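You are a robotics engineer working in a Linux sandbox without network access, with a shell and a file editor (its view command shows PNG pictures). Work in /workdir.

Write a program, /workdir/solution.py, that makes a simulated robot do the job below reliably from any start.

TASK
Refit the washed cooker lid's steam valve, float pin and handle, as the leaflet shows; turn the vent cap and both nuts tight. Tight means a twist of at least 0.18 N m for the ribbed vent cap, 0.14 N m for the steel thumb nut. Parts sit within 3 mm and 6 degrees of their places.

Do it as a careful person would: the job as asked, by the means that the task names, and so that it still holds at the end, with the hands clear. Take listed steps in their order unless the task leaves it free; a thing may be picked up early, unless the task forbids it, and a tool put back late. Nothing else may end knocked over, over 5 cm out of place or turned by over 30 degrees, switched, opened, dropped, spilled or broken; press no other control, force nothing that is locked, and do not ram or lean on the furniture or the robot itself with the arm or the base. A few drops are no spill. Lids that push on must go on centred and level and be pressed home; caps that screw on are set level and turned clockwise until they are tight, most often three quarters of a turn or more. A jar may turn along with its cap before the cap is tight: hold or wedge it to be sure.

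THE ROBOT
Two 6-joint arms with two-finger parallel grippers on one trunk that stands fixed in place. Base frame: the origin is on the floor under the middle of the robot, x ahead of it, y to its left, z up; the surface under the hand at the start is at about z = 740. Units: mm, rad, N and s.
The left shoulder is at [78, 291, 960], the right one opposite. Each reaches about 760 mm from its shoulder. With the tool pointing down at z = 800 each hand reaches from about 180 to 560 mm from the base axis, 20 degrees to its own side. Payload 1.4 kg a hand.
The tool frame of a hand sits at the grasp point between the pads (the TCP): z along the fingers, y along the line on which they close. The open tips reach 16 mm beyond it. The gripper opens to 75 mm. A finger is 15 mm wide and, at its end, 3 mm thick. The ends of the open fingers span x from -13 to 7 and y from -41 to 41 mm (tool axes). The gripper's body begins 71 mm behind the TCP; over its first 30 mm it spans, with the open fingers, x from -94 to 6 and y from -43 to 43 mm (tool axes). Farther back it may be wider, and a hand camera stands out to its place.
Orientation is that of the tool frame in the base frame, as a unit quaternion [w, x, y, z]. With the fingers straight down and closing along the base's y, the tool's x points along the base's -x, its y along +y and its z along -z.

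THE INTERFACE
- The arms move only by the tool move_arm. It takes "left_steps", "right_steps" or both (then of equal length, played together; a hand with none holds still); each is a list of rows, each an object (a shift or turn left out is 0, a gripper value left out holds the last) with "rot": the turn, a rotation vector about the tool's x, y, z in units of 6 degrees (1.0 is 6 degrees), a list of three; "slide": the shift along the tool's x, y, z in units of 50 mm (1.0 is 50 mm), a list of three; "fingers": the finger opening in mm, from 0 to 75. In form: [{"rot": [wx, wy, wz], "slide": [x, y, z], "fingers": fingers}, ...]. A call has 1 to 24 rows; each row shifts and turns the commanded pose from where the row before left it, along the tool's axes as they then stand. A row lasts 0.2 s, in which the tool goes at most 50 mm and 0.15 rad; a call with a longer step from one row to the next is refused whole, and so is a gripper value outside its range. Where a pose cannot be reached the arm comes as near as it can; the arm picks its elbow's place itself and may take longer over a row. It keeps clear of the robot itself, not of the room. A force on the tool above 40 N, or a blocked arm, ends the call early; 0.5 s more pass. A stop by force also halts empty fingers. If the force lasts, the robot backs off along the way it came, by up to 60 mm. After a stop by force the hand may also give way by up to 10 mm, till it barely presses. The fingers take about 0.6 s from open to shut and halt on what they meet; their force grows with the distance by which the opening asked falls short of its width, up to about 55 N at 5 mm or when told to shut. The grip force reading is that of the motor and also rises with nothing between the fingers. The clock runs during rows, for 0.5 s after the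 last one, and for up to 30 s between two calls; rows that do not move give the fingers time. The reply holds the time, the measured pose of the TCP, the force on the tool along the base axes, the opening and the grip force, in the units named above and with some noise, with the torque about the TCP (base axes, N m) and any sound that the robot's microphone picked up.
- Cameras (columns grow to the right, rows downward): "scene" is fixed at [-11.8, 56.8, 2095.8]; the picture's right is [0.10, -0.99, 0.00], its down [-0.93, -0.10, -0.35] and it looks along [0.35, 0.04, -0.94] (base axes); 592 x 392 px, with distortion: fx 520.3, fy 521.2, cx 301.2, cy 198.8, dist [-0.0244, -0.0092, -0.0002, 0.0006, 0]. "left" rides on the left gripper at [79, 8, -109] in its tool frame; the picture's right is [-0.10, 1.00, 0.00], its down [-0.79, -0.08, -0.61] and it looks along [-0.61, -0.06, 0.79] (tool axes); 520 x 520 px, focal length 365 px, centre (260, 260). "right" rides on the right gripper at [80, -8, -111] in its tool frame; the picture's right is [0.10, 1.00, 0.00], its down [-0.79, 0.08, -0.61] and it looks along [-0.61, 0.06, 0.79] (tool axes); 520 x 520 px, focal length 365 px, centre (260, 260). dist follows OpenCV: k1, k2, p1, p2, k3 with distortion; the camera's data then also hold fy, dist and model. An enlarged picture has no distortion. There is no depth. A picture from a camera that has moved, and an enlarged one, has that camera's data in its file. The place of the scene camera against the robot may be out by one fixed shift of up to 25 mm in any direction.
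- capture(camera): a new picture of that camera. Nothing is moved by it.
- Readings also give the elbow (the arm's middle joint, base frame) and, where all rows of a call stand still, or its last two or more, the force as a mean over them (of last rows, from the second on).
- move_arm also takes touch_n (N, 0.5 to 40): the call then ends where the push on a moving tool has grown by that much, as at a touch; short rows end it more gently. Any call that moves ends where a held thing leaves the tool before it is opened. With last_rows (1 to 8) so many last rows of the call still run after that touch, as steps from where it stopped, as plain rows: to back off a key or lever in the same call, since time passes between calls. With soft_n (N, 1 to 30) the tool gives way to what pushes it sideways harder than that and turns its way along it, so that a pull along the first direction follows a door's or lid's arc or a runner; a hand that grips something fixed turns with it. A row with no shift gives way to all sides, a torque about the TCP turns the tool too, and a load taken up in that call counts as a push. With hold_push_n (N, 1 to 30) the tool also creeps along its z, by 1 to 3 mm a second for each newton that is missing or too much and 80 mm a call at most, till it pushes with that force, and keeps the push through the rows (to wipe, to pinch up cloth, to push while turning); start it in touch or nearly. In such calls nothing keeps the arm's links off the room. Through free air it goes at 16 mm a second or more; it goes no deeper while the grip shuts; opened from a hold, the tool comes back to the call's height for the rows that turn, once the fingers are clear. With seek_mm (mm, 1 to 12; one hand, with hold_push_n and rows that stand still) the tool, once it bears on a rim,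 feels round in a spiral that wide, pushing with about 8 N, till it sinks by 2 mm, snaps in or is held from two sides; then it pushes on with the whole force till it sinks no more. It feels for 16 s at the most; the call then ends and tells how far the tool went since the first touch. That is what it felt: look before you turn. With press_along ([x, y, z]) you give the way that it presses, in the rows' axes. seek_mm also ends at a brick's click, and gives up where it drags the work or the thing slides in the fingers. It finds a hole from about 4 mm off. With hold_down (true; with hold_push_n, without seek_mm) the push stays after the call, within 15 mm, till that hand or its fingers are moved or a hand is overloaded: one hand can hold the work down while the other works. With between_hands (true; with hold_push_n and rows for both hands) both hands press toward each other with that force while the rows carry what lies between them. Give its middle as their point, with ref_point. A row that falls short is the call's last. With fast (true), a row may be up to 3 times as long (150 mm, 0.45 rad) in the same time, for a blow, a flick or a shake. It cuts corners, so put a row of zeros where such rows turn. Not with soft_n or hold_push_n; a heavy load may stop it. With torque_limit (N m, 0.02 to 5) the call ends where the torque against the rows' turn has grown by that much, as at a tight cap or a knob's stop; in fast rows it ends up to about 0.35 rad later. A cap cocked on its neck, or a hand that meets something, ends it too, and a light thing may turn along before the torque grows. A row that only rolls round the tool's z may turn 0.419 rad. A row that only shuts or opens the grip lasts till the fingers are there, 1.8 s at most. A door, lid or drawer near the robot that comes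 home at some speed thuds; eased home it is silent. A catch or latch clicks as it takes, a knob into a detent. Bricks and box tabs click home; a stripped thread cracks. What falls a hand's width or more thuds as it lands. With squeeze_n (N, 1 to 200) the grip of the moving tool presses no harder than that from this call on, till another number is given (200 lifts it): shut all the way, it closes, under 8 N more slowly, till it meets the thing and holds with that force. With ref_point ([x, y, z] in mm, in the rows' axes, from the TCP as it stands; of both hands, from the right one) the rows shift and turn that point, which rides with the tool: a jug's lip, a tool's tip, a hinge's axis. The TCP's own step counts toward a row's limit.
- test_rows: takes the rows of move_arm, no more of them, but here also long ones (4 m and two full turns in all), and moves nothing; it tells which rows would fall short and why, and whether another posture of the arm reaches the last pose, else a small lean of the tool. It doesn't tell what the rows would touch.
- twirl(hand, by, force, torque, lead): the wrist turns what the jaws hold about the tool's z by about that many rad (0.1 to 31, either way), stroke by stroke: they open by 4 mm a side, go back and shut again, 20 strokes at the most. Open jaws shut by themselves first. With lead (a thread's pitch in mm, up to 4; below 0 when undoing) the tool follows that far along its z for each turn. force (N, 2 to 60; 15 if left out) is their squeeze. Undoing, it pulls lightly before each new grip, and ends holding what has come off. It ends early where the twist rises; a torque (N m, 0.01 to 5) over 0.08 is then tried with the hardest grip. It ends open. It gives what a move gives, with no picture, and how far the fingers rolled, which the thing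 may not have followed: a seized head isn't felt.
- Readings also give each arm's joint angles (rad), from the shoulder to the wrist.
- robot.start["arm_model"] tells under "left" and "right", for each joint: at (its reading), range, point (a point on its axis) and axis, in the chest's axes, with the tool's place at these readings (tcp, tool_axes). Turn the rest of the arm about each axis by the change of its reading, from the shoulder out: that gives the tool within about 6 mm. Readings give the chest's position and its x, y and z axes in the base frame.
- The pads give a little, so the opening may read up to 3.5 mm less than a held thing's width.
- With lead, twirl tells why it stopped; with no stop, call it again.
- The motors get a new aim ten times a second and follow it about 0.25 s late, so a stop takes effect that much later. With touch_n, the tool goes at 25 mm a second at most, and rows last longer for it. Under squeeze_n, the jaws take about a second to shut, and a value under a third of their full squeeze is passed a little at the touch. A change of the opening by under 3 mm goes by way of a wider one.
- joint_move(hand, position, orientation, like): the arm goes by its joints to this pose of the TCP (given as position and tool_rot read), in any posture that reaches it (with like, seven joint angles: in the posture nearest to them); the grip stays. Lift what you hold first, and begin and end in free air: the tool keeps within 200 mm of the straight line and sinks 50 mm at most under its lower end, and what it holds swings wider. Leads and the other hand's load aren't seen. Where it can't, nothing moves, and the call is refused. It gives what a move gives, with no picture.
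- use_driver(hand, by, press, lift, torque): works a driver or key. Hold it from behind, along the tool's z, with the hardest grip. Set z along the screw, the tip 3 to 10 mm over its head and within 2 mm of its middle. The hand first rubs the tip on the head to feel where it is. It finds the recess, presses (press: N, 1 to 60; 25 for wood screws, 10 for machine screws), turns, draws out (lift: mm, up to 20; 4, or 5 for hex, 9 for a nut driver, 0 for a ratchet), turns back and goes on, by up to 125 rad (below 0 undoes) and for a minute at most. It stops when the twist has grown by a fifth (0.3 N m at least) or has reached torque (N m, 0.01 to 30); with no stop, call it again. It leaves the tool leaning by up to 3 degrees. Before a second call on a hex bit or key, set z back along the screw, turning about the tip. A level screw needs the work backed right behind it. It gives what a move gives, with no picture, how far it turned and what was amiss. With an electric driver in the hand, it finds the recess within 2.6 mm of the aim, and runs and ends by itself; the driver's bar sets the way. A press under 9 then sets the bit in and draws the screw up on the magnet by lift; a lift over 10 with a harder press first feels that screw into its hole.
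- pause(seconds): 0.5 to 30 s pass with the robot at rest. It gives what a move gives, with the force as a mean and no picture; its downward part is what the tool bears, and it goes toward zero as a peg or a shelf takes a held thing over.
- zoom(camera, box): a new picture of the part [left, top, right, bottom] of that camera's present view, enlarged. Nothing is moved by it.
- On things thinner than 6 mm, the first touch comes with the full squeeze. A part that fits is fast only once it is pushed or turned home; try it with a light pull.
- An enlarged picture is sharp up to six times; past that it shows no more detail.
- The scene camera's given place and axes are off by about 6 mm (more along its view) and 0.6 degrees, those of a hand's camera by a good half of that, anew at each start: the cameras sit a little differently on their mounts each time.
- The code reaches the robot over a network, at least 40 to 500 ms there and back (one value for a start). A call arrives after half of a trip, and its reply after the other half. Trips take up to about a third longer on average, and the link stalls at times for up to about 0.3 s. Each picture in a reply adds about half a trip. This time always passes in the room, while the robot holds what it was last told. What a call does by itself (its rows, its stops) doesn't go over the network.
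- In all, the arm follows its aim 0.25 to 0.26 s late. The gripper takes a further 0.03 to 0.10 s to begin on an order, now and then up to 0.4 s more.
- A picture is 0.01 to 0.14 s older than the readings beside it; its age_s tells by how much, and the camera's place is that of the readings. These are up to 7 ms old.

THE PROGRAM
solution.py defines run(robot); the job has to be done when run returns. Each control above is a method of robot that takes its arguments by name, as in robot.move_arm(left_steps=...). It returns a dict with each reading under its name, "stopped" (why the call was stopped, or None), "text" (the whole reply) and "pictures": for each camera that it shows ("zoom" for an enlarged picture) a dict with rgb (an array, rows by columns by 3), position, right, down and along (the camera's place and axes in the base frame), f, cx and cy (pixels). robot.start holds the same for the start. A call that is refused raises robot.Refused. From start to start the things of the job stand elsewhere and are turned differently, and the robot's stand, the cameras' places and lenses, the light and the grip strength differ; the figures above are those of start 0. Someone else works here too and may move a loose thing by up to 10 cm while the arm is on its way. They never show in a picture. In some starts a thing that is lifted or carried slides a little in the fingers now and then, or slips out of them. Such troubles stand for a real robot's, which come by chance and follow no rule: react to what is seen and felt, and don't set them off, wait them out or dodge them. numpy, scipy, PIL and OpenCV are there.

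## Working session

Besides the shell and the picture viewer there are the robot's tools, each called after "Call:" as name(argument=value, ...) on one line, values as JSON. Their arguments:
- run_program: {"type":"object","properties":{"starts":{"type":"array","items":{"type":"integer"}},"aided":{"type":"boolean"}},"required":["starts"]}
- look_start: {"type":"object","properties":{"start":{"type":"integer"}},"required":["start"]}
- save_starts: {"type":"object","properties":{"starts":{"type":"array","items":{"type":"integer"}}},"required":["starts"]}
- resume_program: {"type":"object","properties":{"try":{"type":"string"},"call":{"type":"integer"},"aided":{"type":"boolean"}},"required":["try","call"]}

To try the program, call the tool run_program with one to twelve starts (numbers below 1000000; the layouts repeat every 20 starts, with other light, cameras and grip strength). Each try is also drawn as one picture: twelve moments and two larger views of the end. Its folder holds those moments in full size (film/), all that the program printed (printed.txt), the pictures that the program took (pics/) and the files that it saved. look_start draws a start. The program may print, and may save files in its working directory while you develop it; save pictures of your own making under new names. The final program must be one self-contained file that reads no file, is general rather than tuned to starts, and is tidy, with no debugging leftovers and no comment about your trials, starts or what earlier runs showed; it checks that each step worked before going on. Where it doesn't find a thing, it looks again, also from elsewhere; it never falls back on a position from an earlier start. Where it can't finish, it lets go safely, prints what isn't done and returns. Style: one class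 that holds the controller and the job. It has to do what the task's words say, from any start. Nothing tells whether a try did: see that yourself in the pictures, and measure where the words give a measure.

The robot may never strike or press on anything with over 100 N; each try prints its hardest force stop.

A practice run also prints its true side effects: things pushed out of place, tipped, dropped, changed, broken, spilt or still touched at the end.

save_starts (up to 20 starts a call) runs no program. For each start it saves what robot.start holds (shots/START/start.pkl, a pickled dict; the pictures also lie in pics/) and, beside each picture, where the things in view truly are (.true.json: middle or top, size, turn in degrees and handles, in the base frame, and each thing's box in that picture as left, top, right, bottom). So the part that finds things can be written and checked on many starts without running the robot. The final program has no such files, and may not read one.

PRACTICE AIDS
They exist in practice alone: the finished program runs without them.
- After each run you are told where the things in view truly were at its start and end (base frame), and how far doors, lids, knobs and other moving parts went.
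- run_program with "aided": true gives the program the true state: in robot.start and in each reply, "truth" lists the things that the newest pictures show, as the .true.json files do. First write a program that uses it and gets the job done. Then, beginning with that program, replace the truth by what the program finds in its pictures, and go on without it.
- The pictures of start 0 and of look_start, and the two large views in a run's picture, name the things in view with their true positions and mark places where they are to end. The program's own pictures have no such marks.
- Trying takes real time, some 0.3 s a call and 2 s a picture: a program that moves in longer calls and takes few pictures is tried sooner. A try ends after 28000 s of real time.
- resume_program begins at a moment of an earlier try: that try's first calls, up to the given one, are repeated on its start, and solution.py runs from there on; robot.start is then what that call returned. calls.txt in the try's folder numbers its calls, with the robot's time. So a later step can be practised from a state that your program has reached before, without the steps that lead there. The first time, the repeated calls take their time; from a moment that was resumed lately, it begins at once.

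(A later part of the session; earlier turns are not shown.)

View /workdir/runs/043_start256/film.png

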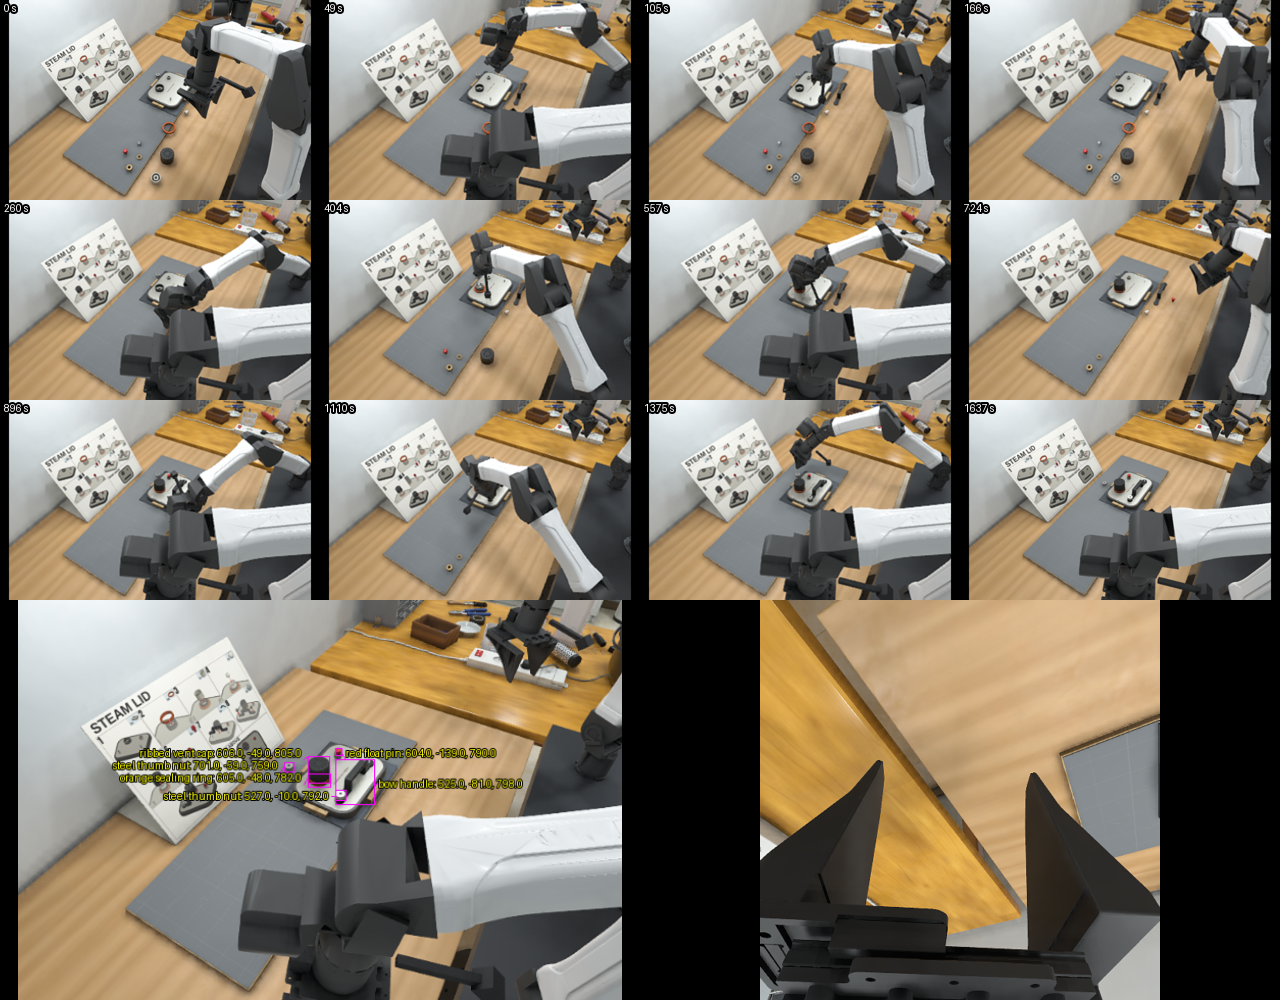

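```bash
cd /workdir && cat src/10_head.py src/15_things.py src/17_parts.py
```

```text
"""Refits the steam valve, the float pin and the handle of a cooker lid.

Each arm calibrates itself on the lid with its hand camera. Parts are found and measured by fitting
their outlines to pictures, steered onto their places by sight, and checked after they are let go.
Poses are 4 x 4 matrices in the base frame; units are mm, rad, N and s.
"""
from contextlib import suppress
from types import SimpleNamespace as Record

import cv2
import numpy as np
from numpy.linalg import inv, norm
from scipy.optimize import least_squares
from scipy.spatial.distance import cdist
from scipy.spatial.transform import Rotation

X, Y, Z = 0, 1, 2
DEG = np.pi / 180
BOX_EDGES = np.array([np.roll((0, a, b), axis) for axis in (X, Y, Z) for a in (1, -1) for b in (1, -1)])


def unit(v):
    return v / np.maximum(norm(v, axis=-1, keepdims=True), 1e-9)


def spin(axis, angle):
    """The turn about X, Y or Z; an array of angles gives an array of turns."""
    i, j = (axis + 1) % 3, (axis + 2) % 3
    pose = np.tile(np.eye(4), np.shape(angle) + (1, 1))
    pose[..., i, i] = pose[..., j, j] = np.cos(angle)
    pose[..., j, i], pose[..., i, j] = np.sin(angle), -np.sin(angle)
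    return pose


def turns(axis, first, end, step):
    """The turns about an axis from first up to end, in steps; all in degrees."""
    return spin(axis, np.arange(first, end, step) * DEG)


def shift(x, y, z):
    pose = np.tile(np.eye(4), np.broadcast(x, y, z).shape + (1, 1))
    pose[..., X, 3], pose[..., Y, 3], pose[..., Z, 3] = x, y, z
    return pose


def frame(axes, origin):
    pose = shift(*origin)
    pose[:3, :3] = axes
    return pose


def apply(pose, points):
    """Carries rows of points by a pose, or by each of an array of poses."""
    return np.atleast_2d(points) @ np.swapaxes(pose[..., :3, :3], -1, -2) + pose[..., None, :3, 3]


def nudge(pose, step):
    """Turns a pose about its origin by the rotation vector step[:3] and shifts it by step[3:]."""
    return frame(cv2.Rodrigues(np.array(step[:3], float))[0] @ pose[:3, :3], pose[:3, 3] + step[3:])


def offset(pose, goal):
    """The step that nudges pose onto goal."""
    turn = Rotation.from_matrix(goal[..., :3, :3] @ np.swapaxes(pose[..., :3, :3], -1, -2)).as_rotvec()
    return np.concatenate([turn, goal[..., :3, 3] - pose[..., :3, 3]], axis=-1)


def lean(pose):
    """The angle between a pose's z axis and the vertical."""
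    return np.arccos(np.clip(pose[..., Z, Z], -1, 1))


def grid(*axes):
    return [a.ravel() for a in np.meshgrid(*axes, indexing='ij')]


def arc(x, y, z, radius, start=0.0, end=2 * np.pi, pieces=48):
    a = np.linspace(start, end, pieces + 1)
    return np.column_stack([x + radius * np.cos(a), y + radius * np.sin(a), np.full(len(a), z)])


def block(low, high, bevel=0.0):
    """A box with its edges along the axes, rounded off with the radius bevel."""
    return Record(pose=shift(*np.add(low, high) / 2), half=np.abs(np.subtract(high, low)) / 2, bevel=bevel, round=False)


def drum(x, y, radius, bottom, top):
    """An upright cylinder."""
    return Record(pose=shift(x, y, (bottom + top) / 2), half=np.array([radius, (top - bottom) / 2]), round=True)


def hull_points(solids):
    """Points on the rims and corners of these solids."""
    points = []
    for solid in solids:
        if solid.round:
            points += [apply(solid.pose, arc(0, 0, end * solid.half[1], solid.half[0], pieces=24)) for end in (1, -1)]
        else:
            points.append(apply(solid.pose, np.column_stack(grid(*[(-half, half) for half in solid.half]))))
    return np.vstack(points)


def figure(lathes=(), lines=(), blocks=(), ball=0.0):
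    """What a thing looks like: turned bodies, weighted edge lines, boxes, a ball.

    A lathe is (x, y, profile), with rows (radius, z, weight of that rim, weight of the flank above).
    """
    lines, turned = [(np.array(line, float), weight) for line, weight in lines], []
    for x, y, profile in lathes:
        profile = np.array(profile, float)
        floor = profile[:, 1].min() - 0.5
        section = np.zeros((int(np.ptp(profile[:, 1]) * 10) + 11, int(profile[:, 0].max() * 10) + 16), np.uint8)
        corners = np.column_stack([np.where(profile[:, 0] > 0, profile[:, 0] + 1, 0), profile[:, 1] - floor])
        cv2.fillPoly(section, [np.round(corners * 10).astype(np.int32)], 1)
        section = cv2.erode(section, np.ones((5, 5), np.uint8))[:, 10:] > 0
        turned.append(Record(origin=np.array([x, y, 0.0]), profile=profile, floor=floor, section=section))
        lines += [(arc(x, y, z, radius), weight) for radius, z, weight, _ in profile if weight]
    return Record(lathes=turned, lines=lines, blocks=blocks, ball=ball)


# The robot.
SIDE = {'left': 1, 'right': -1}
UPPER_ARM, FOREARM, WRIST_LINK, WRIST_TO_TCP = 264.0, (245.0, 0, 60.0), 74.0, (44.0, 0, 166.33)
JOINT_LOW = np.array([-2.583, -1.536, 0.3, -1.536, 0.035, -2.059])
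JOINT_HIGH = np.array([3.019, 2.059, 3.054, 1.536, 3.107, 2.059])
PARKED = np.array([-0.5, -0.1, 1.9, 1.2, 1.57, 0.0])
AHEAD = np.array([0, 0.4, 1.4, np.pi - 1.8, np.pi / 2, 0])  # The posture in which an arm reads its place best.
STRAIGHT, LEAST_BEND = np.arctan2(FOREARM[Z], FOREARM[X]), 0.28
OPEN = 75.0
FRICTION_LAG = 0.0045
GEAR_PLAY = np.array([0.0027, 0, 0, 0, 0, 0])
# Cross-sections of a finger: z, x of its front and its back edge, thickness.
FINGER = np.array([(-62, 11, -84, 25), (-35, 10, -51, 14), (-10, 8.6, -26.5, 6), (10.4, 7.6, -10.3, 3.5),
                   (16.2, 6.5, -3.7, 3)])
# The room that the hands leave to the trunk and the shoulders.
TRUNK = [block((-500, -435, 0), (175, 435, 905)), drum(60, 300, 115, 0, 1050), drum(60, -300, 115, 0, 1050)]
# Spread of an arm's errors: six joint offsets, then turn and shift of its hand and of its base.
ARM_SPREAD = np.array([0.015, 0.01, 0.01, 0.06, 0.06, 0.06] + [0.005] * 3 + [1.5] * 3 + [0.01] * 3 + [20.0] * 3)

# The heights of the lid's plate, the board and the table; then places measured from the middle of that plate.
PLATE_Z, BOARD_Z, TABLE_Z = 777.5, 752.0, 740.0
NECK, GUIDE, STUDS = (40, 35), (40, -55), ((-40, 72), (-40, -72))
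PLATE, MAT = np.array([85, 110]), np.array([102, 126])
BOARD, HOLDERS = ((-105, -250), (195, 510)), ((-66, 428, 14), (-69, 373, 7))
TABLE_CORNER = np.array([-385, -440])


def finger_figure(opening):
    edges = [([(7.44, 1.38, 15), (8.77, 6.34, -15.7), (10.6, 21.4, -55)], 1), ([(6, 0.2, 16.4), (6, 1.3, 16.4)], 3),
             ([(-3.7, 0, 15), (-10.3, 0, 10.4), (-26.5, 0.42, -10), (-51.2, 2.4, -35)], 1)]
    return figure(lines=[(np.add(line, (0, opening / 2, 0)) * (1, side, 1), weight)
                         for line, weight in edges for side in (1, -1)])


def finger_screen(opening):
    """The fingers, as boxes that hide what lies behind them."""
    return figure(blocks=[block((back, side * (opening / 2 + 0.5), near), (front, side * (opening / 2 + thick), far))
                          for (near, front, back, thick), far in zip(FINGER, FINGER[1:, 0]) for side in (1, -1)])


def lid_figure():
    neck = [(17.4, 0, 0, 0), (20.85, 0, 1, 1), (20.85, 8, 0, 0), (21.15, 9, 0, 1), (21.15, 15, 0, 0),
            (19.75, 16, 0.5, 0), (18.4, 16, 0.5, 0), (17.4, 15, 0.5, 0)]
    guide = [(5, 0, 0, 0), (9.46, 0, 0.7, 1), (9.46, 13, 1, 0), (6.4, 13, 1, 0), (5.2, 11.8, 1, 0)]
    stud = [(0, 0, 0, 0), (2.98, 0, 0.5, 1), (2.98, 16.5, 0, 1), (2, 18, 1, 0), (0, 18, 0, 0)]
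    rim = np.vstack([arc(45.1 * x, 70.1 * y, -0.1, 31.6, k * np.pi / 2, (k + 1) * np.pi / 2, 6)
                     for k, (x, y) in enumerate([(1, 1), (-1, 1), (-1, -1), (1, -1)])])
    return figure([(*NECK, neck), (*GUIDE, guide)] + [(*place, stud) for place in STUDS],
                  [(np.vstack([rim, rim[:1]]), 1), (arc(*NECK, 0, 6), 1)])


LID = lid_figure()


# The parts. Places on the pads that may hold one, and the attitudes in which a round one may be found.
PADS = np.array([(-2, 0, 0), (-1, 0, 4), (0, 0, 8), (1, 0, 11), (3, 0, 12.5), (-1, 0, 12.5), (4, 0, 14)])
UPRIGHT = np.eye(4)[None]
STANDING = np.vstack([UPRIGHT, turns(Z, 0, 360, 45) @ spin(Y, 22 * DEG)])
TOPPLED = np.vstack([turns(Z, 0, 360, 22.5) @ spin(Y, np.pi / 2), spin(Y, np.pi)[None]])
BAR = shift(0, 0, 34)  # The middle of the handle's bar.


def handle_figure():
    eye = [(3.95, 0, 0.5, 0), (11.92, 0, 1, 1), (11.92, 6.35, 1, 0), (3.95, 6.35, 2, 0)]
    blocks = [block((-39.8, -8.75, 28.1), (39.8, 8.75, 39.8), 3.9)]
    for end in (1, -1):
        blocks += [block((30.1 * end, -8.95, 0), (39.9 * end, 8.95, 36), 2.4),
                   block((31 * end, -8.95, 0), (66 * end, 8.95, 5.9), 1.2)]
    return figure([(x, 0, eye) for x in (72, -72)], blocks=blocks)


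def gripper_points(opening, gap):
    """Points on the hand in the tool frame, each with the berth that it needs; the fingers are to shut by gap."""
    points = []
    for z in (16.2, 13, 10.4, 6, 1, -4, -10, -18, -26, -35, -48, -62):
        front, back, thick = (np.interp(z, FINGER[:, 0], column) for column in FINGER.T[1:])
        points += [(x, side * (opening / 2 + y), z, (16.2 - z) / 13) for x in np.linspace(front, back, 3)
                   for y in (-gap, thick) for side in (1, -1)]
    points += [(x, y, z, 8) for x in (-94, -60, -26, 6) for y in (-45, -15, 15, 45) for z in (-71, -101)]
    points += [(85, 0, -117, 20), (50, 0, -124, 15), (-44, 0, -166, 55), (-44, 0, -230, 55)]
    return np.array(points)


def grasps(places, tilts, width, merit=0.0, pads=PADS):
    """Ways to hold a part at these frames, closing along their y: the tool's poses, widths and merits."""
    place, pad, tilt = grid(range(len(places)), range(len(pads)), np.multiply(tilts, DEG))
    poses = np.array(places)[place] @ spin(Y, np.pi - tilt) @ shift(*-pads[pad].T)
    merits = merit - (pads[pad, Z] / 14) ** 2 - np.minimum(np.abs(tilt - 18 * DEG), 0.7)
    return poses, np.full(len(poses), width), merits


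def make_part(name, colour, shape, solids, ways, seat, mouth, **extras):
    """A part of the lid.

    Its likenesses are the turns that leave it alike, its attitudes the ways it may lie, and its clarity the score
    of a good fit. It rights itself from its leans on the ground and from its slants on its seat.
    Heights over its seat: at top it is clear of the lid, at mouth it enters, and to rest the hand brings it.
    twist is the torque that makes it tight, after about so many turns. The fingers let go of it by their slack.
    """
    poses, widths, merits = (np.concatenate(column) for column in zip(*ways))
    part = Record(name=name, kind=name.split()[-1], colour=colour, shape=shape, clarity=0.8, round=True,
                  solids=solids, points=hull_points(solids), grasps=poses, widths=widths, merits=merits,
                  likenesses=turns(Z, -180, 180, 15), leans=UPRIGHT, slants=UPRIGHT,
                  seat=seat, top=mouth, mouth=mouth, rest=0.0, twist=0.0, slack=10.0, pose=None, tight=False)
    vars(part).update(extras)
    part.middle = (part.points.min(axis=0) + part.points.max(axis=0)) / 2
    part.radius = norm(part.points - part.middle, axis=1).max()
    part.span = 2.4 * part.radius + 18
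    return part


def turned_part(name, colour, profile, solids, grip, seat, mouth, **extras):
    """A round part.

    It is held by its flanks: at the height grip, farther from its top where it stands on that, by the brim where
    it is hard to reach. Where it lies on its side, it can also be held by its ends.
    """
    radius, height = np.max(profile, axis=0)[:2]
    brims = max(grip, height - 5) + np.array([2, 4, 6])
    ways = [grasps([shift(0, 0, grip)], np.r_[-100:-60:10, -60:60:5, 60:101:10], 2 * radius),
            grasps([shift(0, 0, min(grip, height - 8))], range(110, 251, 10), 2 * radius),
            grasps(shift(0, 0, brims), range(30, 65, 5), 2 * radius, -1.5, PADS[-1:]),
            grasps(shift(0, 0, height / 2) @ turns(X, -90, 180, 180), [0], height, -0.5)]
    return make_part(name, colour, figure([(0, 0, profile)]), solids, ways, shift(*seat), mouth,
                     **{'attitudes': np.vstack([STANDING, TOPPLED]), 'leans': turns(Y, -18, 19, 18), **extras})


def handle_part():
    """The handle. It is held by its bar: across it, or from above and below where it lies on its side."""
    shape = handle_figure()
    solids = shape.blocks + [drum(x, 0, 12, 0, 6.2) for x in (-72, 72)]
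    ways = [grasps([shift(x, 0, 34.5)], range(-45, 60, 5), 18, -abs(x) / 50) for x in (-18, 0, 18)]
    for cant, width, merit in ((15, 18.5, -0.75), (25, 18.5, -0.9), (35, 18.5, -1.1), (45, 18.5, -1.25), (60, 16, -2),
                               (120, 16, -2)):
        places = BAR @ spin(X, np.array([cant, -cant]) * DEG)
        ways.append(grasps(places, range(-30, 50, 10), width, merit, PADS[1:4]))
    ways.append(grasps(BAR @ turns(X, -90, 180, 180), range(-30, 50, 15), 12))
    attitudes = np.vstack([turns(Z, 0, 180, 6), turns(Z, 0, 360, 6) @ spin(X, 94 * DEG)])
    return make_part('handle', 'black', shape, solids, ways, shift(-40, 0, 0) @ spin(Z, np.pi / 2), 18, round=False,
                     likenesses=turns(Z, 0, 360, 180), attitudes=attitudes, leans=turns(X, -18, 19, 18))


def part_list():
    """The parts in the leaflet's order."""
    ring = turned_part('sealing ring', 'red',
                       [(21.8, 1, 0, 0), (22.8, 0, 0, 0), (27.5, 0, 1, 1), (27.5, 8, 1, 0), (22.8, 8, 0.7, 0),
                        (21.8, 7, 0.7, 0), (21.8, 1, 0.5, 0)],
                       [drum(0, 0, 27.5, 0, 8)], 5.5, (*NECK, 0), 16,
                       attitudes=STANDING, leans=UPRIGHT, slants=turns(Y, -5, 6, 5))
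    body = turned_part('valve body', 'steel',
                       [(0, 0, 0, 0), (15.8, 0, 0.5, 0.5), (16.9, 1.2, 0.5, 1), (16.9, 28, 1, 0), (14.8, 28, 1, 0),
                        (14.8, 3, 0, 0), (8.55, 3, 0, 0.5), (8.55, 25.5, 1, 0), (6.3, 25.5, 0.5, 0),
                        (4.4, 23.8, 0.7, 0), (4.4, 3, 0, 0), (0, 3, 0, 0)],
                       [drum(0, 0, 17, 0, 28)], 23, (*NECK, 0), 16)
    # The ball's slack is small, as fingertips that spread inside the body would lift it out.
    ball = make_part('valve ball', 'steel', figure(ball=8.0), [drum(0, 0, 8, -8, 8)], [grasps(UPRIGHT, [18], 16)],
                     shift(*NECK, 31.2), 10, rest=5.0, slack=5.5, clarity=0.58, attitudes=UPRIGHT,
                     likenesses=(turns(Z, -180, 180, 15)[:, None] @ turns(Y, -35, 35, 5)).reshape(-1, 4, 4))
    cap = turned_part('vent cap', 'black',
                      [(0, 34, 0, 0), (22.5, 34, 0, 0), (22.5, 0, 1, 0), (25.8, 0, 1, 1), (25.8, 35, 0, 0),
                       (25.2, 37.6, 0.7, 1), (23.7, 39, 1, 0), (0, 39, 0, 0)],
                      [drum(0, 0, 26, 0, 39)], 26, (*NECK, 8), 8, top=30, rest=3.3, twist=0.18, turns=2)
    pin = turned_part('float pin', 'red',
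                      [(0, 0, 0, 0), (3.3, 0, 0.5, 1), (4.4, 1.2, 0.5, 1), (4.4, 12.25, 0, 0), (7.9, 12.25, 1, 1),
                       (7.9, 21.7, 0.7, 1), (6.2, 23.2, 0.7, 0), (0, 23.2, 0, 0)],
                      [drum(0, 0, 4.5, 0, 12), drum(0, 0, 8, 12, 23)], 18, (*GUIDE, 0.8), 12.2, leans=UPRIGHT)
    nuts = [turned_part(f'{which} nut', 'steel',
                        [(3.25, 0, 0.5, 0), (6.98, 0, 1, 1), (6.98, 5.1, 0, 0), (10.86, 5.1, 1, 1), (10.86, 15, 1, 0),
                         (3.25, 15, 2, 0)],
                        [drum(0, 0, 7, 0, 5.1), drum(0, 0, 10.8, 5.1, 15)], 10.5, (*place, 6.3), 11.7,
                        rest=7.0, twist=0.14, turns=6.5)
            for which, place in zip(('left', 'right'), STUDS)]
    return [ring, body, ball, cap, pin, handle_part(), *nuts]
```

```bash
cd /workdir && cat src/50_plan.py src/40_room.py
```

```text
    # Planning: which hand takes a part how, and whether it must be set down on the way.

    def ratings(self, arm, part, tools, widths, gap, least):
        """How well the hand can come to these poses and grip there, its fingers open by a gap on each side.

        Postures that the arm has fallen short of count less, and so does room close to the least allowed.
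        """
        leeway, room = np.full((2, *tools.shape[:-2]), -np.inf)
        down = tools[..., Z, Z] < -0.25
        leeway[down] = np.minimum(self.leeway(arm, tools[down]), self.leeway(arm, shift(0, 0, 35) @ tools[down]) + 0.05)
        for width in np.unique(widths):
            able = (leeway > 0) & (widths == width)
            room[able] = np.inf
            for back, shut in ((0, gap), (25, 0)):
                if able.any():
                    left = self.clearance(self.backed(tools[able], back), width + 2 * gap, part, gap=shut)
                    room[able] = np.minimum(room[able], left)
                    able &= room > least
        rating = 1.2 * np.sqrt(np.clip(leeway / 0.25, 0, 1)) + np.minimum(room, 3) / 3 - 2.2
        rating -= 3 * np.maximum(tools[..., Z, Z] + 0.62, 0) + 3 * np.sqrt(np.clip(least + 1.7 - room, 0, 2))
        joints = self.joints_for(arm, tools)
        for posture in arm.missed:
            rating -= np.exp(-(norm(joints - posture, axis=-1) / 0.25) ** 2)
        return np.where(room > least, rating - 0.15 * np.abs(joints[..., 5]), -np.inf)

    def station(self, part, poses, costs, gap=4):
        """Poses of the part that serve alike, with each hand's best one and its rating for each grasp."""
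        tools = poses @ part.grasps[:, None]
        ratings = np.array([self.ratings(arm, part, tools, part.widths[:, None], gap, -1) for arm in self.arms]) - costs
        return Record(poses=poses, costs=costs, best=ratings.argmax(axis=2), rating=ratings.max(axis=2))

    def departure(self, part, pose):
        """The station where the part is taken up; a tight fit of the open fingers counts less."""
        wide, narrow = (self.station(part, pose @ part.likenesses, cost, gap) for gap, cost in ((7, 0), (4, 0.6)))
        roomy = wide.rating > narrow.rating
        return Record(poses=wide.poses, best=np.where(roomy, wide.best, narrow.best), gap=np.where(roomy, 7, 4),
                      rating=np.maximum(wide.rating, narrow.rating))

    def landings(self, part, attitude, spot):
        """The poses from which the part comes to rest in this attitude when let go, and the cost of their slant."""
        attitudes = (attitude @ part.likenesses[:, None] @ part.leans).reshape(-1, 4, 4)
        return self.resting(part, attitudes, *spot), 2 * np.tile(lean(part.leans), len(part.likenesses))

    def seatings(self, part):
        """The poses in which the hand may leave the part on its seat, and the cost of their slant."""
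        turned = (part.likenesses[:, None] @ part.slants).reshape(-1, 4, 4)
        return (shift(0, 0, max(1, part.rest - 2)) @ self.lid @ part.seat @ turned,
                12 * np.tile(lean(part.slants), len(part.likenesses)))

    def link(self, part, start, end):
        """The best move of the part from one station to another."""
        values = start.rating + end.rating + part.merits
        hand, grasp = best = np.unravel_index(values.argmax(), values.shape)
        likeness = part.likenesses[start.best[best]]
        return Record(value=values[best], arm=self.arms[hand], width=part.widths[grasp], gap=start.gap[best], end=end,
                      likeness=likeness, grasp=likeness @ part.grasps[grasp], final=False)

    def free_spots(self, part, attitude, count):
        """Flat, free places near the robot where the part can be set down in this attitude."""
        x, y = grid(np.arange(320, 620, 20), np.arange(-360, 440, 20))
        length, size = part.points[:, :2].max(axis=0)
        spots = np.column_stack([x, y, np.zeros(len(x))])
        spots[:, Z] = self.ground_under(spots)
        along = np.linspace(size - length, length - size, 1 if part.round else 7)
        spines = spots[:, None] + np.outer(along, attitude[:3, X] * (1, 1, 0))
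        around = (spines[:, :, None] + arc(0, 0, 0, size + 12, pieces=12)).reshape(len(spots), -1, 3)
        flat = (self.ground_under(around.reshape(-1, 3)).reshape(len(spots), -1) == spots[:, 2:]).all(axis=1)
        flat &= (around[..., :2] > self.lid[:2, 3] + TABLE_CORNER).all(axis=(1, 2))
        room = self.distances(spines + (0, 0, 8), self.things(part) + self.grounds()[2:]).min(axis=1) - size
        costs = np.hypot(x - 365, 0.3 * y) + 4 * np.maximum(45 - room, 0) + 1e4 * (~flat | (room < 12))
        chosen = []
        for _ in range(count):
            chosen.append(spots[costs.argmin()])
            costs = costs + 1e3 * (norm(spots - chosen[-1], axis=1) < 130)
        return chosen

    def havens(self, part, pose):
        """The poses in which a part that is held in this one can be left anywhere, and their costs."""
        attitudes = part.attitudes[::1 if part.round else 5]
        attitudes = attitudes[(lean(attitudes) < 10 * DEG) | (lean(attitudes) > 45 * DEG)]
        stops = [self.landings(part, attitude, spot) for attitude in attitudes
                 for spot in self.free_spots(part, attitude, 2)]
        stops += [(self.resting(part, pose[None], *spot), [5]) for spot in self.free_spots(part, pose, 2)]
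        poses, costs = (np.concatenate(column) for column in zip(*stops))
        return poses, costs + lean(poses)

    def plan(self, part):
        """The first move on the best way of the part to its seat."""
        start = self.departure(part, part.pose)
        seat = self.station(part, *self.seatings(part))
        direct = self.link(part, start, seat)
        direct.final = True
        if direct.value > -2.3:
            return direct
        attitudes = turns(Z, 0, 1 if part.round else 180, 30)
        if part.round and lean(part.pose) > 45 * DEG:
            attitudes = np.vstack([attitudes, turns(Z, 0, 360, 30) @ spin(Y, np.pi / 2)])
        count = 3 if len(attitudes) < 7 else 2
        stops = [(attitude, spot) for attitude in attitudes for spot in self.free_spots(part, attitude, count)]
        arrivals = [self.station(part, *self.landings(part, *stop)) for stop in stops]
        departures = [self.departure(part, self.resting(part, attitude, *spot)) for attitude, spot in stops]
        onward = np.array([self.link(part, departure, seat).value for departure in departures])
        between = np.array([[self.link(part, departure, arrival).value for arrival in arrivals]
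                            for departure in departures])
        for _ in range(3):
            onward = np.maximum(onward, (between + onward).max(axis=1) - 1)
        moves = [self.link(part, start, arrival) for arrival in arrivals]
        values = [move.value + rest - 1 for move, rest in zip(moves, onward)]
        if max(values) > direct.value:
            return moves[int(np.argmax(values))]
        if not np.isfinite(direct.value):
            self.lose(part, part.pose, 'lies where no hand can take it')
        return direct

    # The room, as solids to keep clear of.

    def grounds(self):
        """What things lie on: the table, the board, and the lid with its mat and cleats. Each comes with its pose."""
        table, board = TABLE_Z - PLATE_Z, BOARD_Z - PLATE_Z
        work = [block((*BOARD[0], table), (*BOARD[1], board)), block((*-MAT, table), (*MAT, board + 4)),
                block((-98, -34, table), (98, 34, -6)), block((-34, -123, table), (34, 123, -6)),
                block((*-PLATE, table), (*PLATE, 0))]
        return ([(np.eye(4), block((-500, -2000, 0), (2000, 2000, TABLE_Z)))]
                + [(self.lid, solid) for solid in work if self.lid is not None])

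    def things(self, leave_out=None):
        """What stands up from the ground: the robot's trunk, the leaflet, the lid's fittings, the parts."""
        leaflet = block((0, -150, 0), (20, 410, 350))
        leaflet.pose = shift(200, 0, TABLE_Z - PLATE_Z) @ spin(Y, 37 * DEG) @ leaflet.pose
        work = [leaflet, drum(*NECK, 21.5, 0, 16), drum(*GUIDE, 9.5, 0, 13)] + [drum(*at, 3, 0, 18) for at in STUDS]
        work += [drum(x, y, 12, BOARD_Z - PLATE_Z, BOARD_Z - PLATE_Z + height) for x, y, height in HOLDERS]
        return ([(np.eye(4), solid) for solid in TRUNK]
                + [(self.lid, solid) for solid in work if self.lid is not None]
                + [(part.pose, solid) for part in self.parts for solid in part.solids
                   if part.pose is not None and part is not leave_out])

    def missing(self):
        return [part for part in self.parts if part.pose is None and all(arm.held is not part for arm in self.arms)]

    @staticmethod
    def distances(points, solids):
        """From each point to the nearest of the solids; below 0 inside one."""
        flat = np.ascontiguousarray(points.reshape(-1, 3).T, np.float32)
        nearest, low, high = np.full(flat.shape[1], 105, np.float32), flat.min(axis=1), flat.max(axis=1)
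        for pose, solid in solids:
            pose, half = (pose @ solid.pose).astype(np.float32), solid.half.astype(np.float32)
            if norm(np.clip(pose[:3, 3], low, high) - pose[:3, 3]) < norm(half) + 50:
                local = np.abs(pose[:3, :3].T @ (flat - pose[:3, 3:]))
                beyond = (np.array([norm(local[:2], axis=0), local[Z]]) if solid.round else local) - half[:, None]
                nearest = np.minimum(nearest, norm(np.maximum(beyond, 0), axis=0) + np.minimum(beyond.max(axis=0), 0))
        return nearest.reshape(points.shape[:-1])

    def clearance(self, poses, opening, part=None, hold=None, gap=0.0):
        """The room round the hand at each pose. The part is no obstacle; with a hold, it rides along."""
        points = gripper_points(opening, gap)
        if hold is not None:
            points = np.vstack([points, np.pad(apply(hold, part.points[::3]), ((0, 0), (0, 1)))])
        solids = self.grounds() + self.things(part)
        if self.missing():
            solids.append((np.eye(4), block((-500, -2000, 0), (2000, 2000, BOARD_Z + 45))))
        batches = [self.distances(apply(poses[k:k + 150], points[:, :3]), solids) for k in range(0, len(poses), 150)]
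        return (np.vstack(batches) - points[:, 3]).min(axis=1)

    def ground_under(self, points):
        """The height of the table, board or lid at these places."""
        local = apply(inv(self.lid), points)[:, :2]
        on_board = ((local > BOARD[0]) & (local < BOARD[1])).all(axis=1)
        return np.select([(np.abs(local) < PLATE).all(axis=1), (np.abs(local) < MAT).all(axis=1), on_board],
                         [PLATE_Z, BOARD_Z + 4, BOARD_Z], TABLE_Z)

    @staticmethod
    def resting(part, attitudes, x, y, ground):
        """The part in these attitudes, with its middle over (x, y) and its lowest point on the ground."""
        middle, lowest = apply(attitudes, part.middle)[..., 0, :], apply(attitudes, part.points)[..., Z].min(axis=-1)
        return shift(x - middle[..., X], y - middle[..., Y], ground - lowest) @ attitudes

    def vantages(self, arm, point, distance, headings, tilts, cants=0.0):
        """Poses from which the camera sees the point at that distance, beyond the fingertips."""
        spot = apply(arm.eye_error @ arm.mount, np.multiply.outer(distance, unit(np.array([0, -0.33, 1])))).squeeze()
        return (shift(*point.T) @ self.pointing(self.bearing(arm, point) + headings, tilts) @ spin(X, cants)
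                @ shift(*-spot.T))

    # Calibration.

    def find_lid(self, arm):
        """Looks over the table for the lid, which from then on gives the measure for all places."""
        for x, y, tilt in ((530, 0, 15), (620, 0, 25), (440, 0, 10), (530, 200, 15), (530, -200, 15), (530, 0, 30)):
            self.travel(arm, self.vantages(arm, np.array([x, y, PLATE_Z]), 370, 0.0, tilt * DEG), OPEN)
            view = self.look(arm)
            fit = self.locate_lid(view, shift(x, y, PLATE_Z), self.spread((5, 5, 6), 45), 70, 250)
            if fit:
                errors = self.fit_errors(arm, [self.sighting(view, fit)], lid_known=False)
                seen = self.true_pose(arm, view.joints, errors) @ inv(view.tool) @ fit.pose
                self.lid = shift(seen[X, 3], seen[Y, 3], PLATE_Z)
                arm.sightings.append(self.sighting(view, fit))
                arm.errors = self.fit_errors(arm, arm.sightings)
                return
        raise Setback('the lid is not to be seen')

    def locate_lid(self, view, guess, spread, tries, reach=None):
        """A good fit of the lid, or None. A middling one is tried again, as the rim can pass for the plate's edge."""
        fit = self.locate(view, LID, [guess], spread, tries, reach=reach, keep=4)
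        for _ in range(2):
            if fit.score < 0.72:
                again = self.locate(view, LID, [fit.pose], self.spread(3, 30), 60, reach=35, keep=4)
                fit = max(fit, again, key=lambda fit: fit.evidence)
        fit = self.refine([(view, LID)], fit.pose, fit.pose, self.spread(8, 100), reaches=(5, 3, 2, 2))
        return fit if fit.score > 0.6 and fit.marks > 80 else None

    def sighting(self, view, fit):
        """What a fit of the lid tells about the arm, weighted by the fit's and the arm's scatter."""
        lever = np.eye(6)
        lever[3:, :3] = np.cross(fit.pose[:3, 3] - view.tool[:3, 3], np.eye(3))
        scatter = inv(fit.certainty) + lever @ np.diag(self.spread(0.12, 0.5) ** 2) @ lever.T
        return Record(joints=view.joints, lid=inv(view.pose) @ fit.pose, weight=inv(np.linalg.cholesky(scatter)))

    def misfit(self, arm, sightings, errors, lid_known=True):
        joints, lids, weights = (np.array([getattr(s, key) for s in sightings]) for key in ('joints', 'lid', 'weight'))
        seen = self.true_pose(arm, joints, errors) @ arm.eye_error @ arm.mount @ lids
        lid = self.lid if lid_known else shift(seen[0, X, 3], seen[0, Y, 3], PLATE_Z)
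        return np.einsum('nij,nj->ni', weights, offset(lid, seen))

    def fit_errors(self, arm, sightings, lid_known=True):
        def misses(scaled):
            miss = self.misfit(arm, sightings, scaled * ARM_SPREAD, lid_known).ravel()
            return np.r_[miss / (1 + (miss / 4) ** 2) ** 0.25, scaled]
        return least_squares(misses, arm.errors / ARM_SPREAD).x * ARM_SPREAD

    def calibrate(self, arm):
        """Learns the arm's errors from views of the lid, and the camera's seat from views of the fingers."""
        arm.sightings, arm.errors = [], np.zeros(18)
        self.call_on(arm)
        if not any(other.calibrated for other in self.arms):
            self.find_lid(arm)
        views = []
        for attempt in range(18):
            known = len(arm.sightings)
            self.travel(arm, self.fresh_vantage(arm, [view.joints for view in views]), (OPEN, OPEN, 24)[attempt % 3])
            views.append(self.look(arm))
            degrees, mm, tries = (1, 6, 10) if known > 2 else (2, 12, 30) if known else (4, 30, 70)
            fit = self.locate_lid(views[-1], self.lid, self.spread(degrees, mm), tries)
            if fit:
                arm.sightings.append(self.sighting(views[-1], fit))
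                arm.errors = self.fit_errors(arm, arm.sightings)
            agreeing = norm(self.misfit(arm, arm.sightings, arm.errors), axis=1) < 5 if arm.sightings else []
            if sum(agreeing) >= 8:
                arm.sightings = [sighting for sighting, good in zip(arm.sightings, agreeing) if good]
                self.fit_fingers(arm, views)
                arm.errors = self.fit_errors(arm, arm.sightings)
                return
        raise Setback(f'the {arm.name} arm could not be calibrated')

    def fresh_vantage(self, arm, earlier):
        """A view of the lid in a posture unlike the earlier ones; nearer and bolder once the arm is known."""
        bold = min(1.0, (len(arm.sightings) + 0.5) / 3)
        headings, tilts, cants = self.random.uniform((-70, -25, -20), (70, 22, 20), (200, 3)).T * bold * DEG
        poses = self.vantages(arm, self.lid[:3, 3], 350 - 70 * bold, headings, tilts + 18 * DEG, cants)
        fitness = np.minimum(self.leeway(arm, poses) - 0.1, (self.clearance(poses, OPEN) - 30) / 100)
        weights = np.array([1, 1, 1, 1, 1.5, 0.6])
        novelty = cdist(self.joints_for(arm, poses) * weights, earlier * weights).min(axis=1) if earlier else 0
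        return poses[np.argmax(novelty + 20 * np.minimum(fitness, 0))]

    def fit_fingers(self, arm, views):
        views = views + [self.look(arm, apply(self.tool(arm), (0, 0, 0)), arm.opening + 30)]
        sights = [(Record(**{**vars(view), 'pose': arm.mount, 'mask': None}), finger_figure(view.opening))
                  for view in views]
        spread = self.spread(0.5, 3)
        starts = [self.locate(view, shape, [np.eye(4)], spread, 6) for view, shape in sights[:4]]
        fit = self.refine(sights, max(starts, key=lambda start: start.score).pose, np.eye(4), spread,
                          reaches=(8, 5, 3, 2, 2))
        if fit.score < 0.35:
            raise Setback(f'the {arm.name} fingers are not to be made out')
        arm.eye_error = inv(fit.pose)

    def centre_on_robot(self):
        """Shifts all places so that they agree with the robot's own as well as can be."""
        away = np.mean([self.drift(arm)[:2] for arm in self.arms], axis=0)
        self.lid = shift(*-away, 0) @ self.lid
        for arm in self.arms:
            arm.errors[15:17] -= away
```

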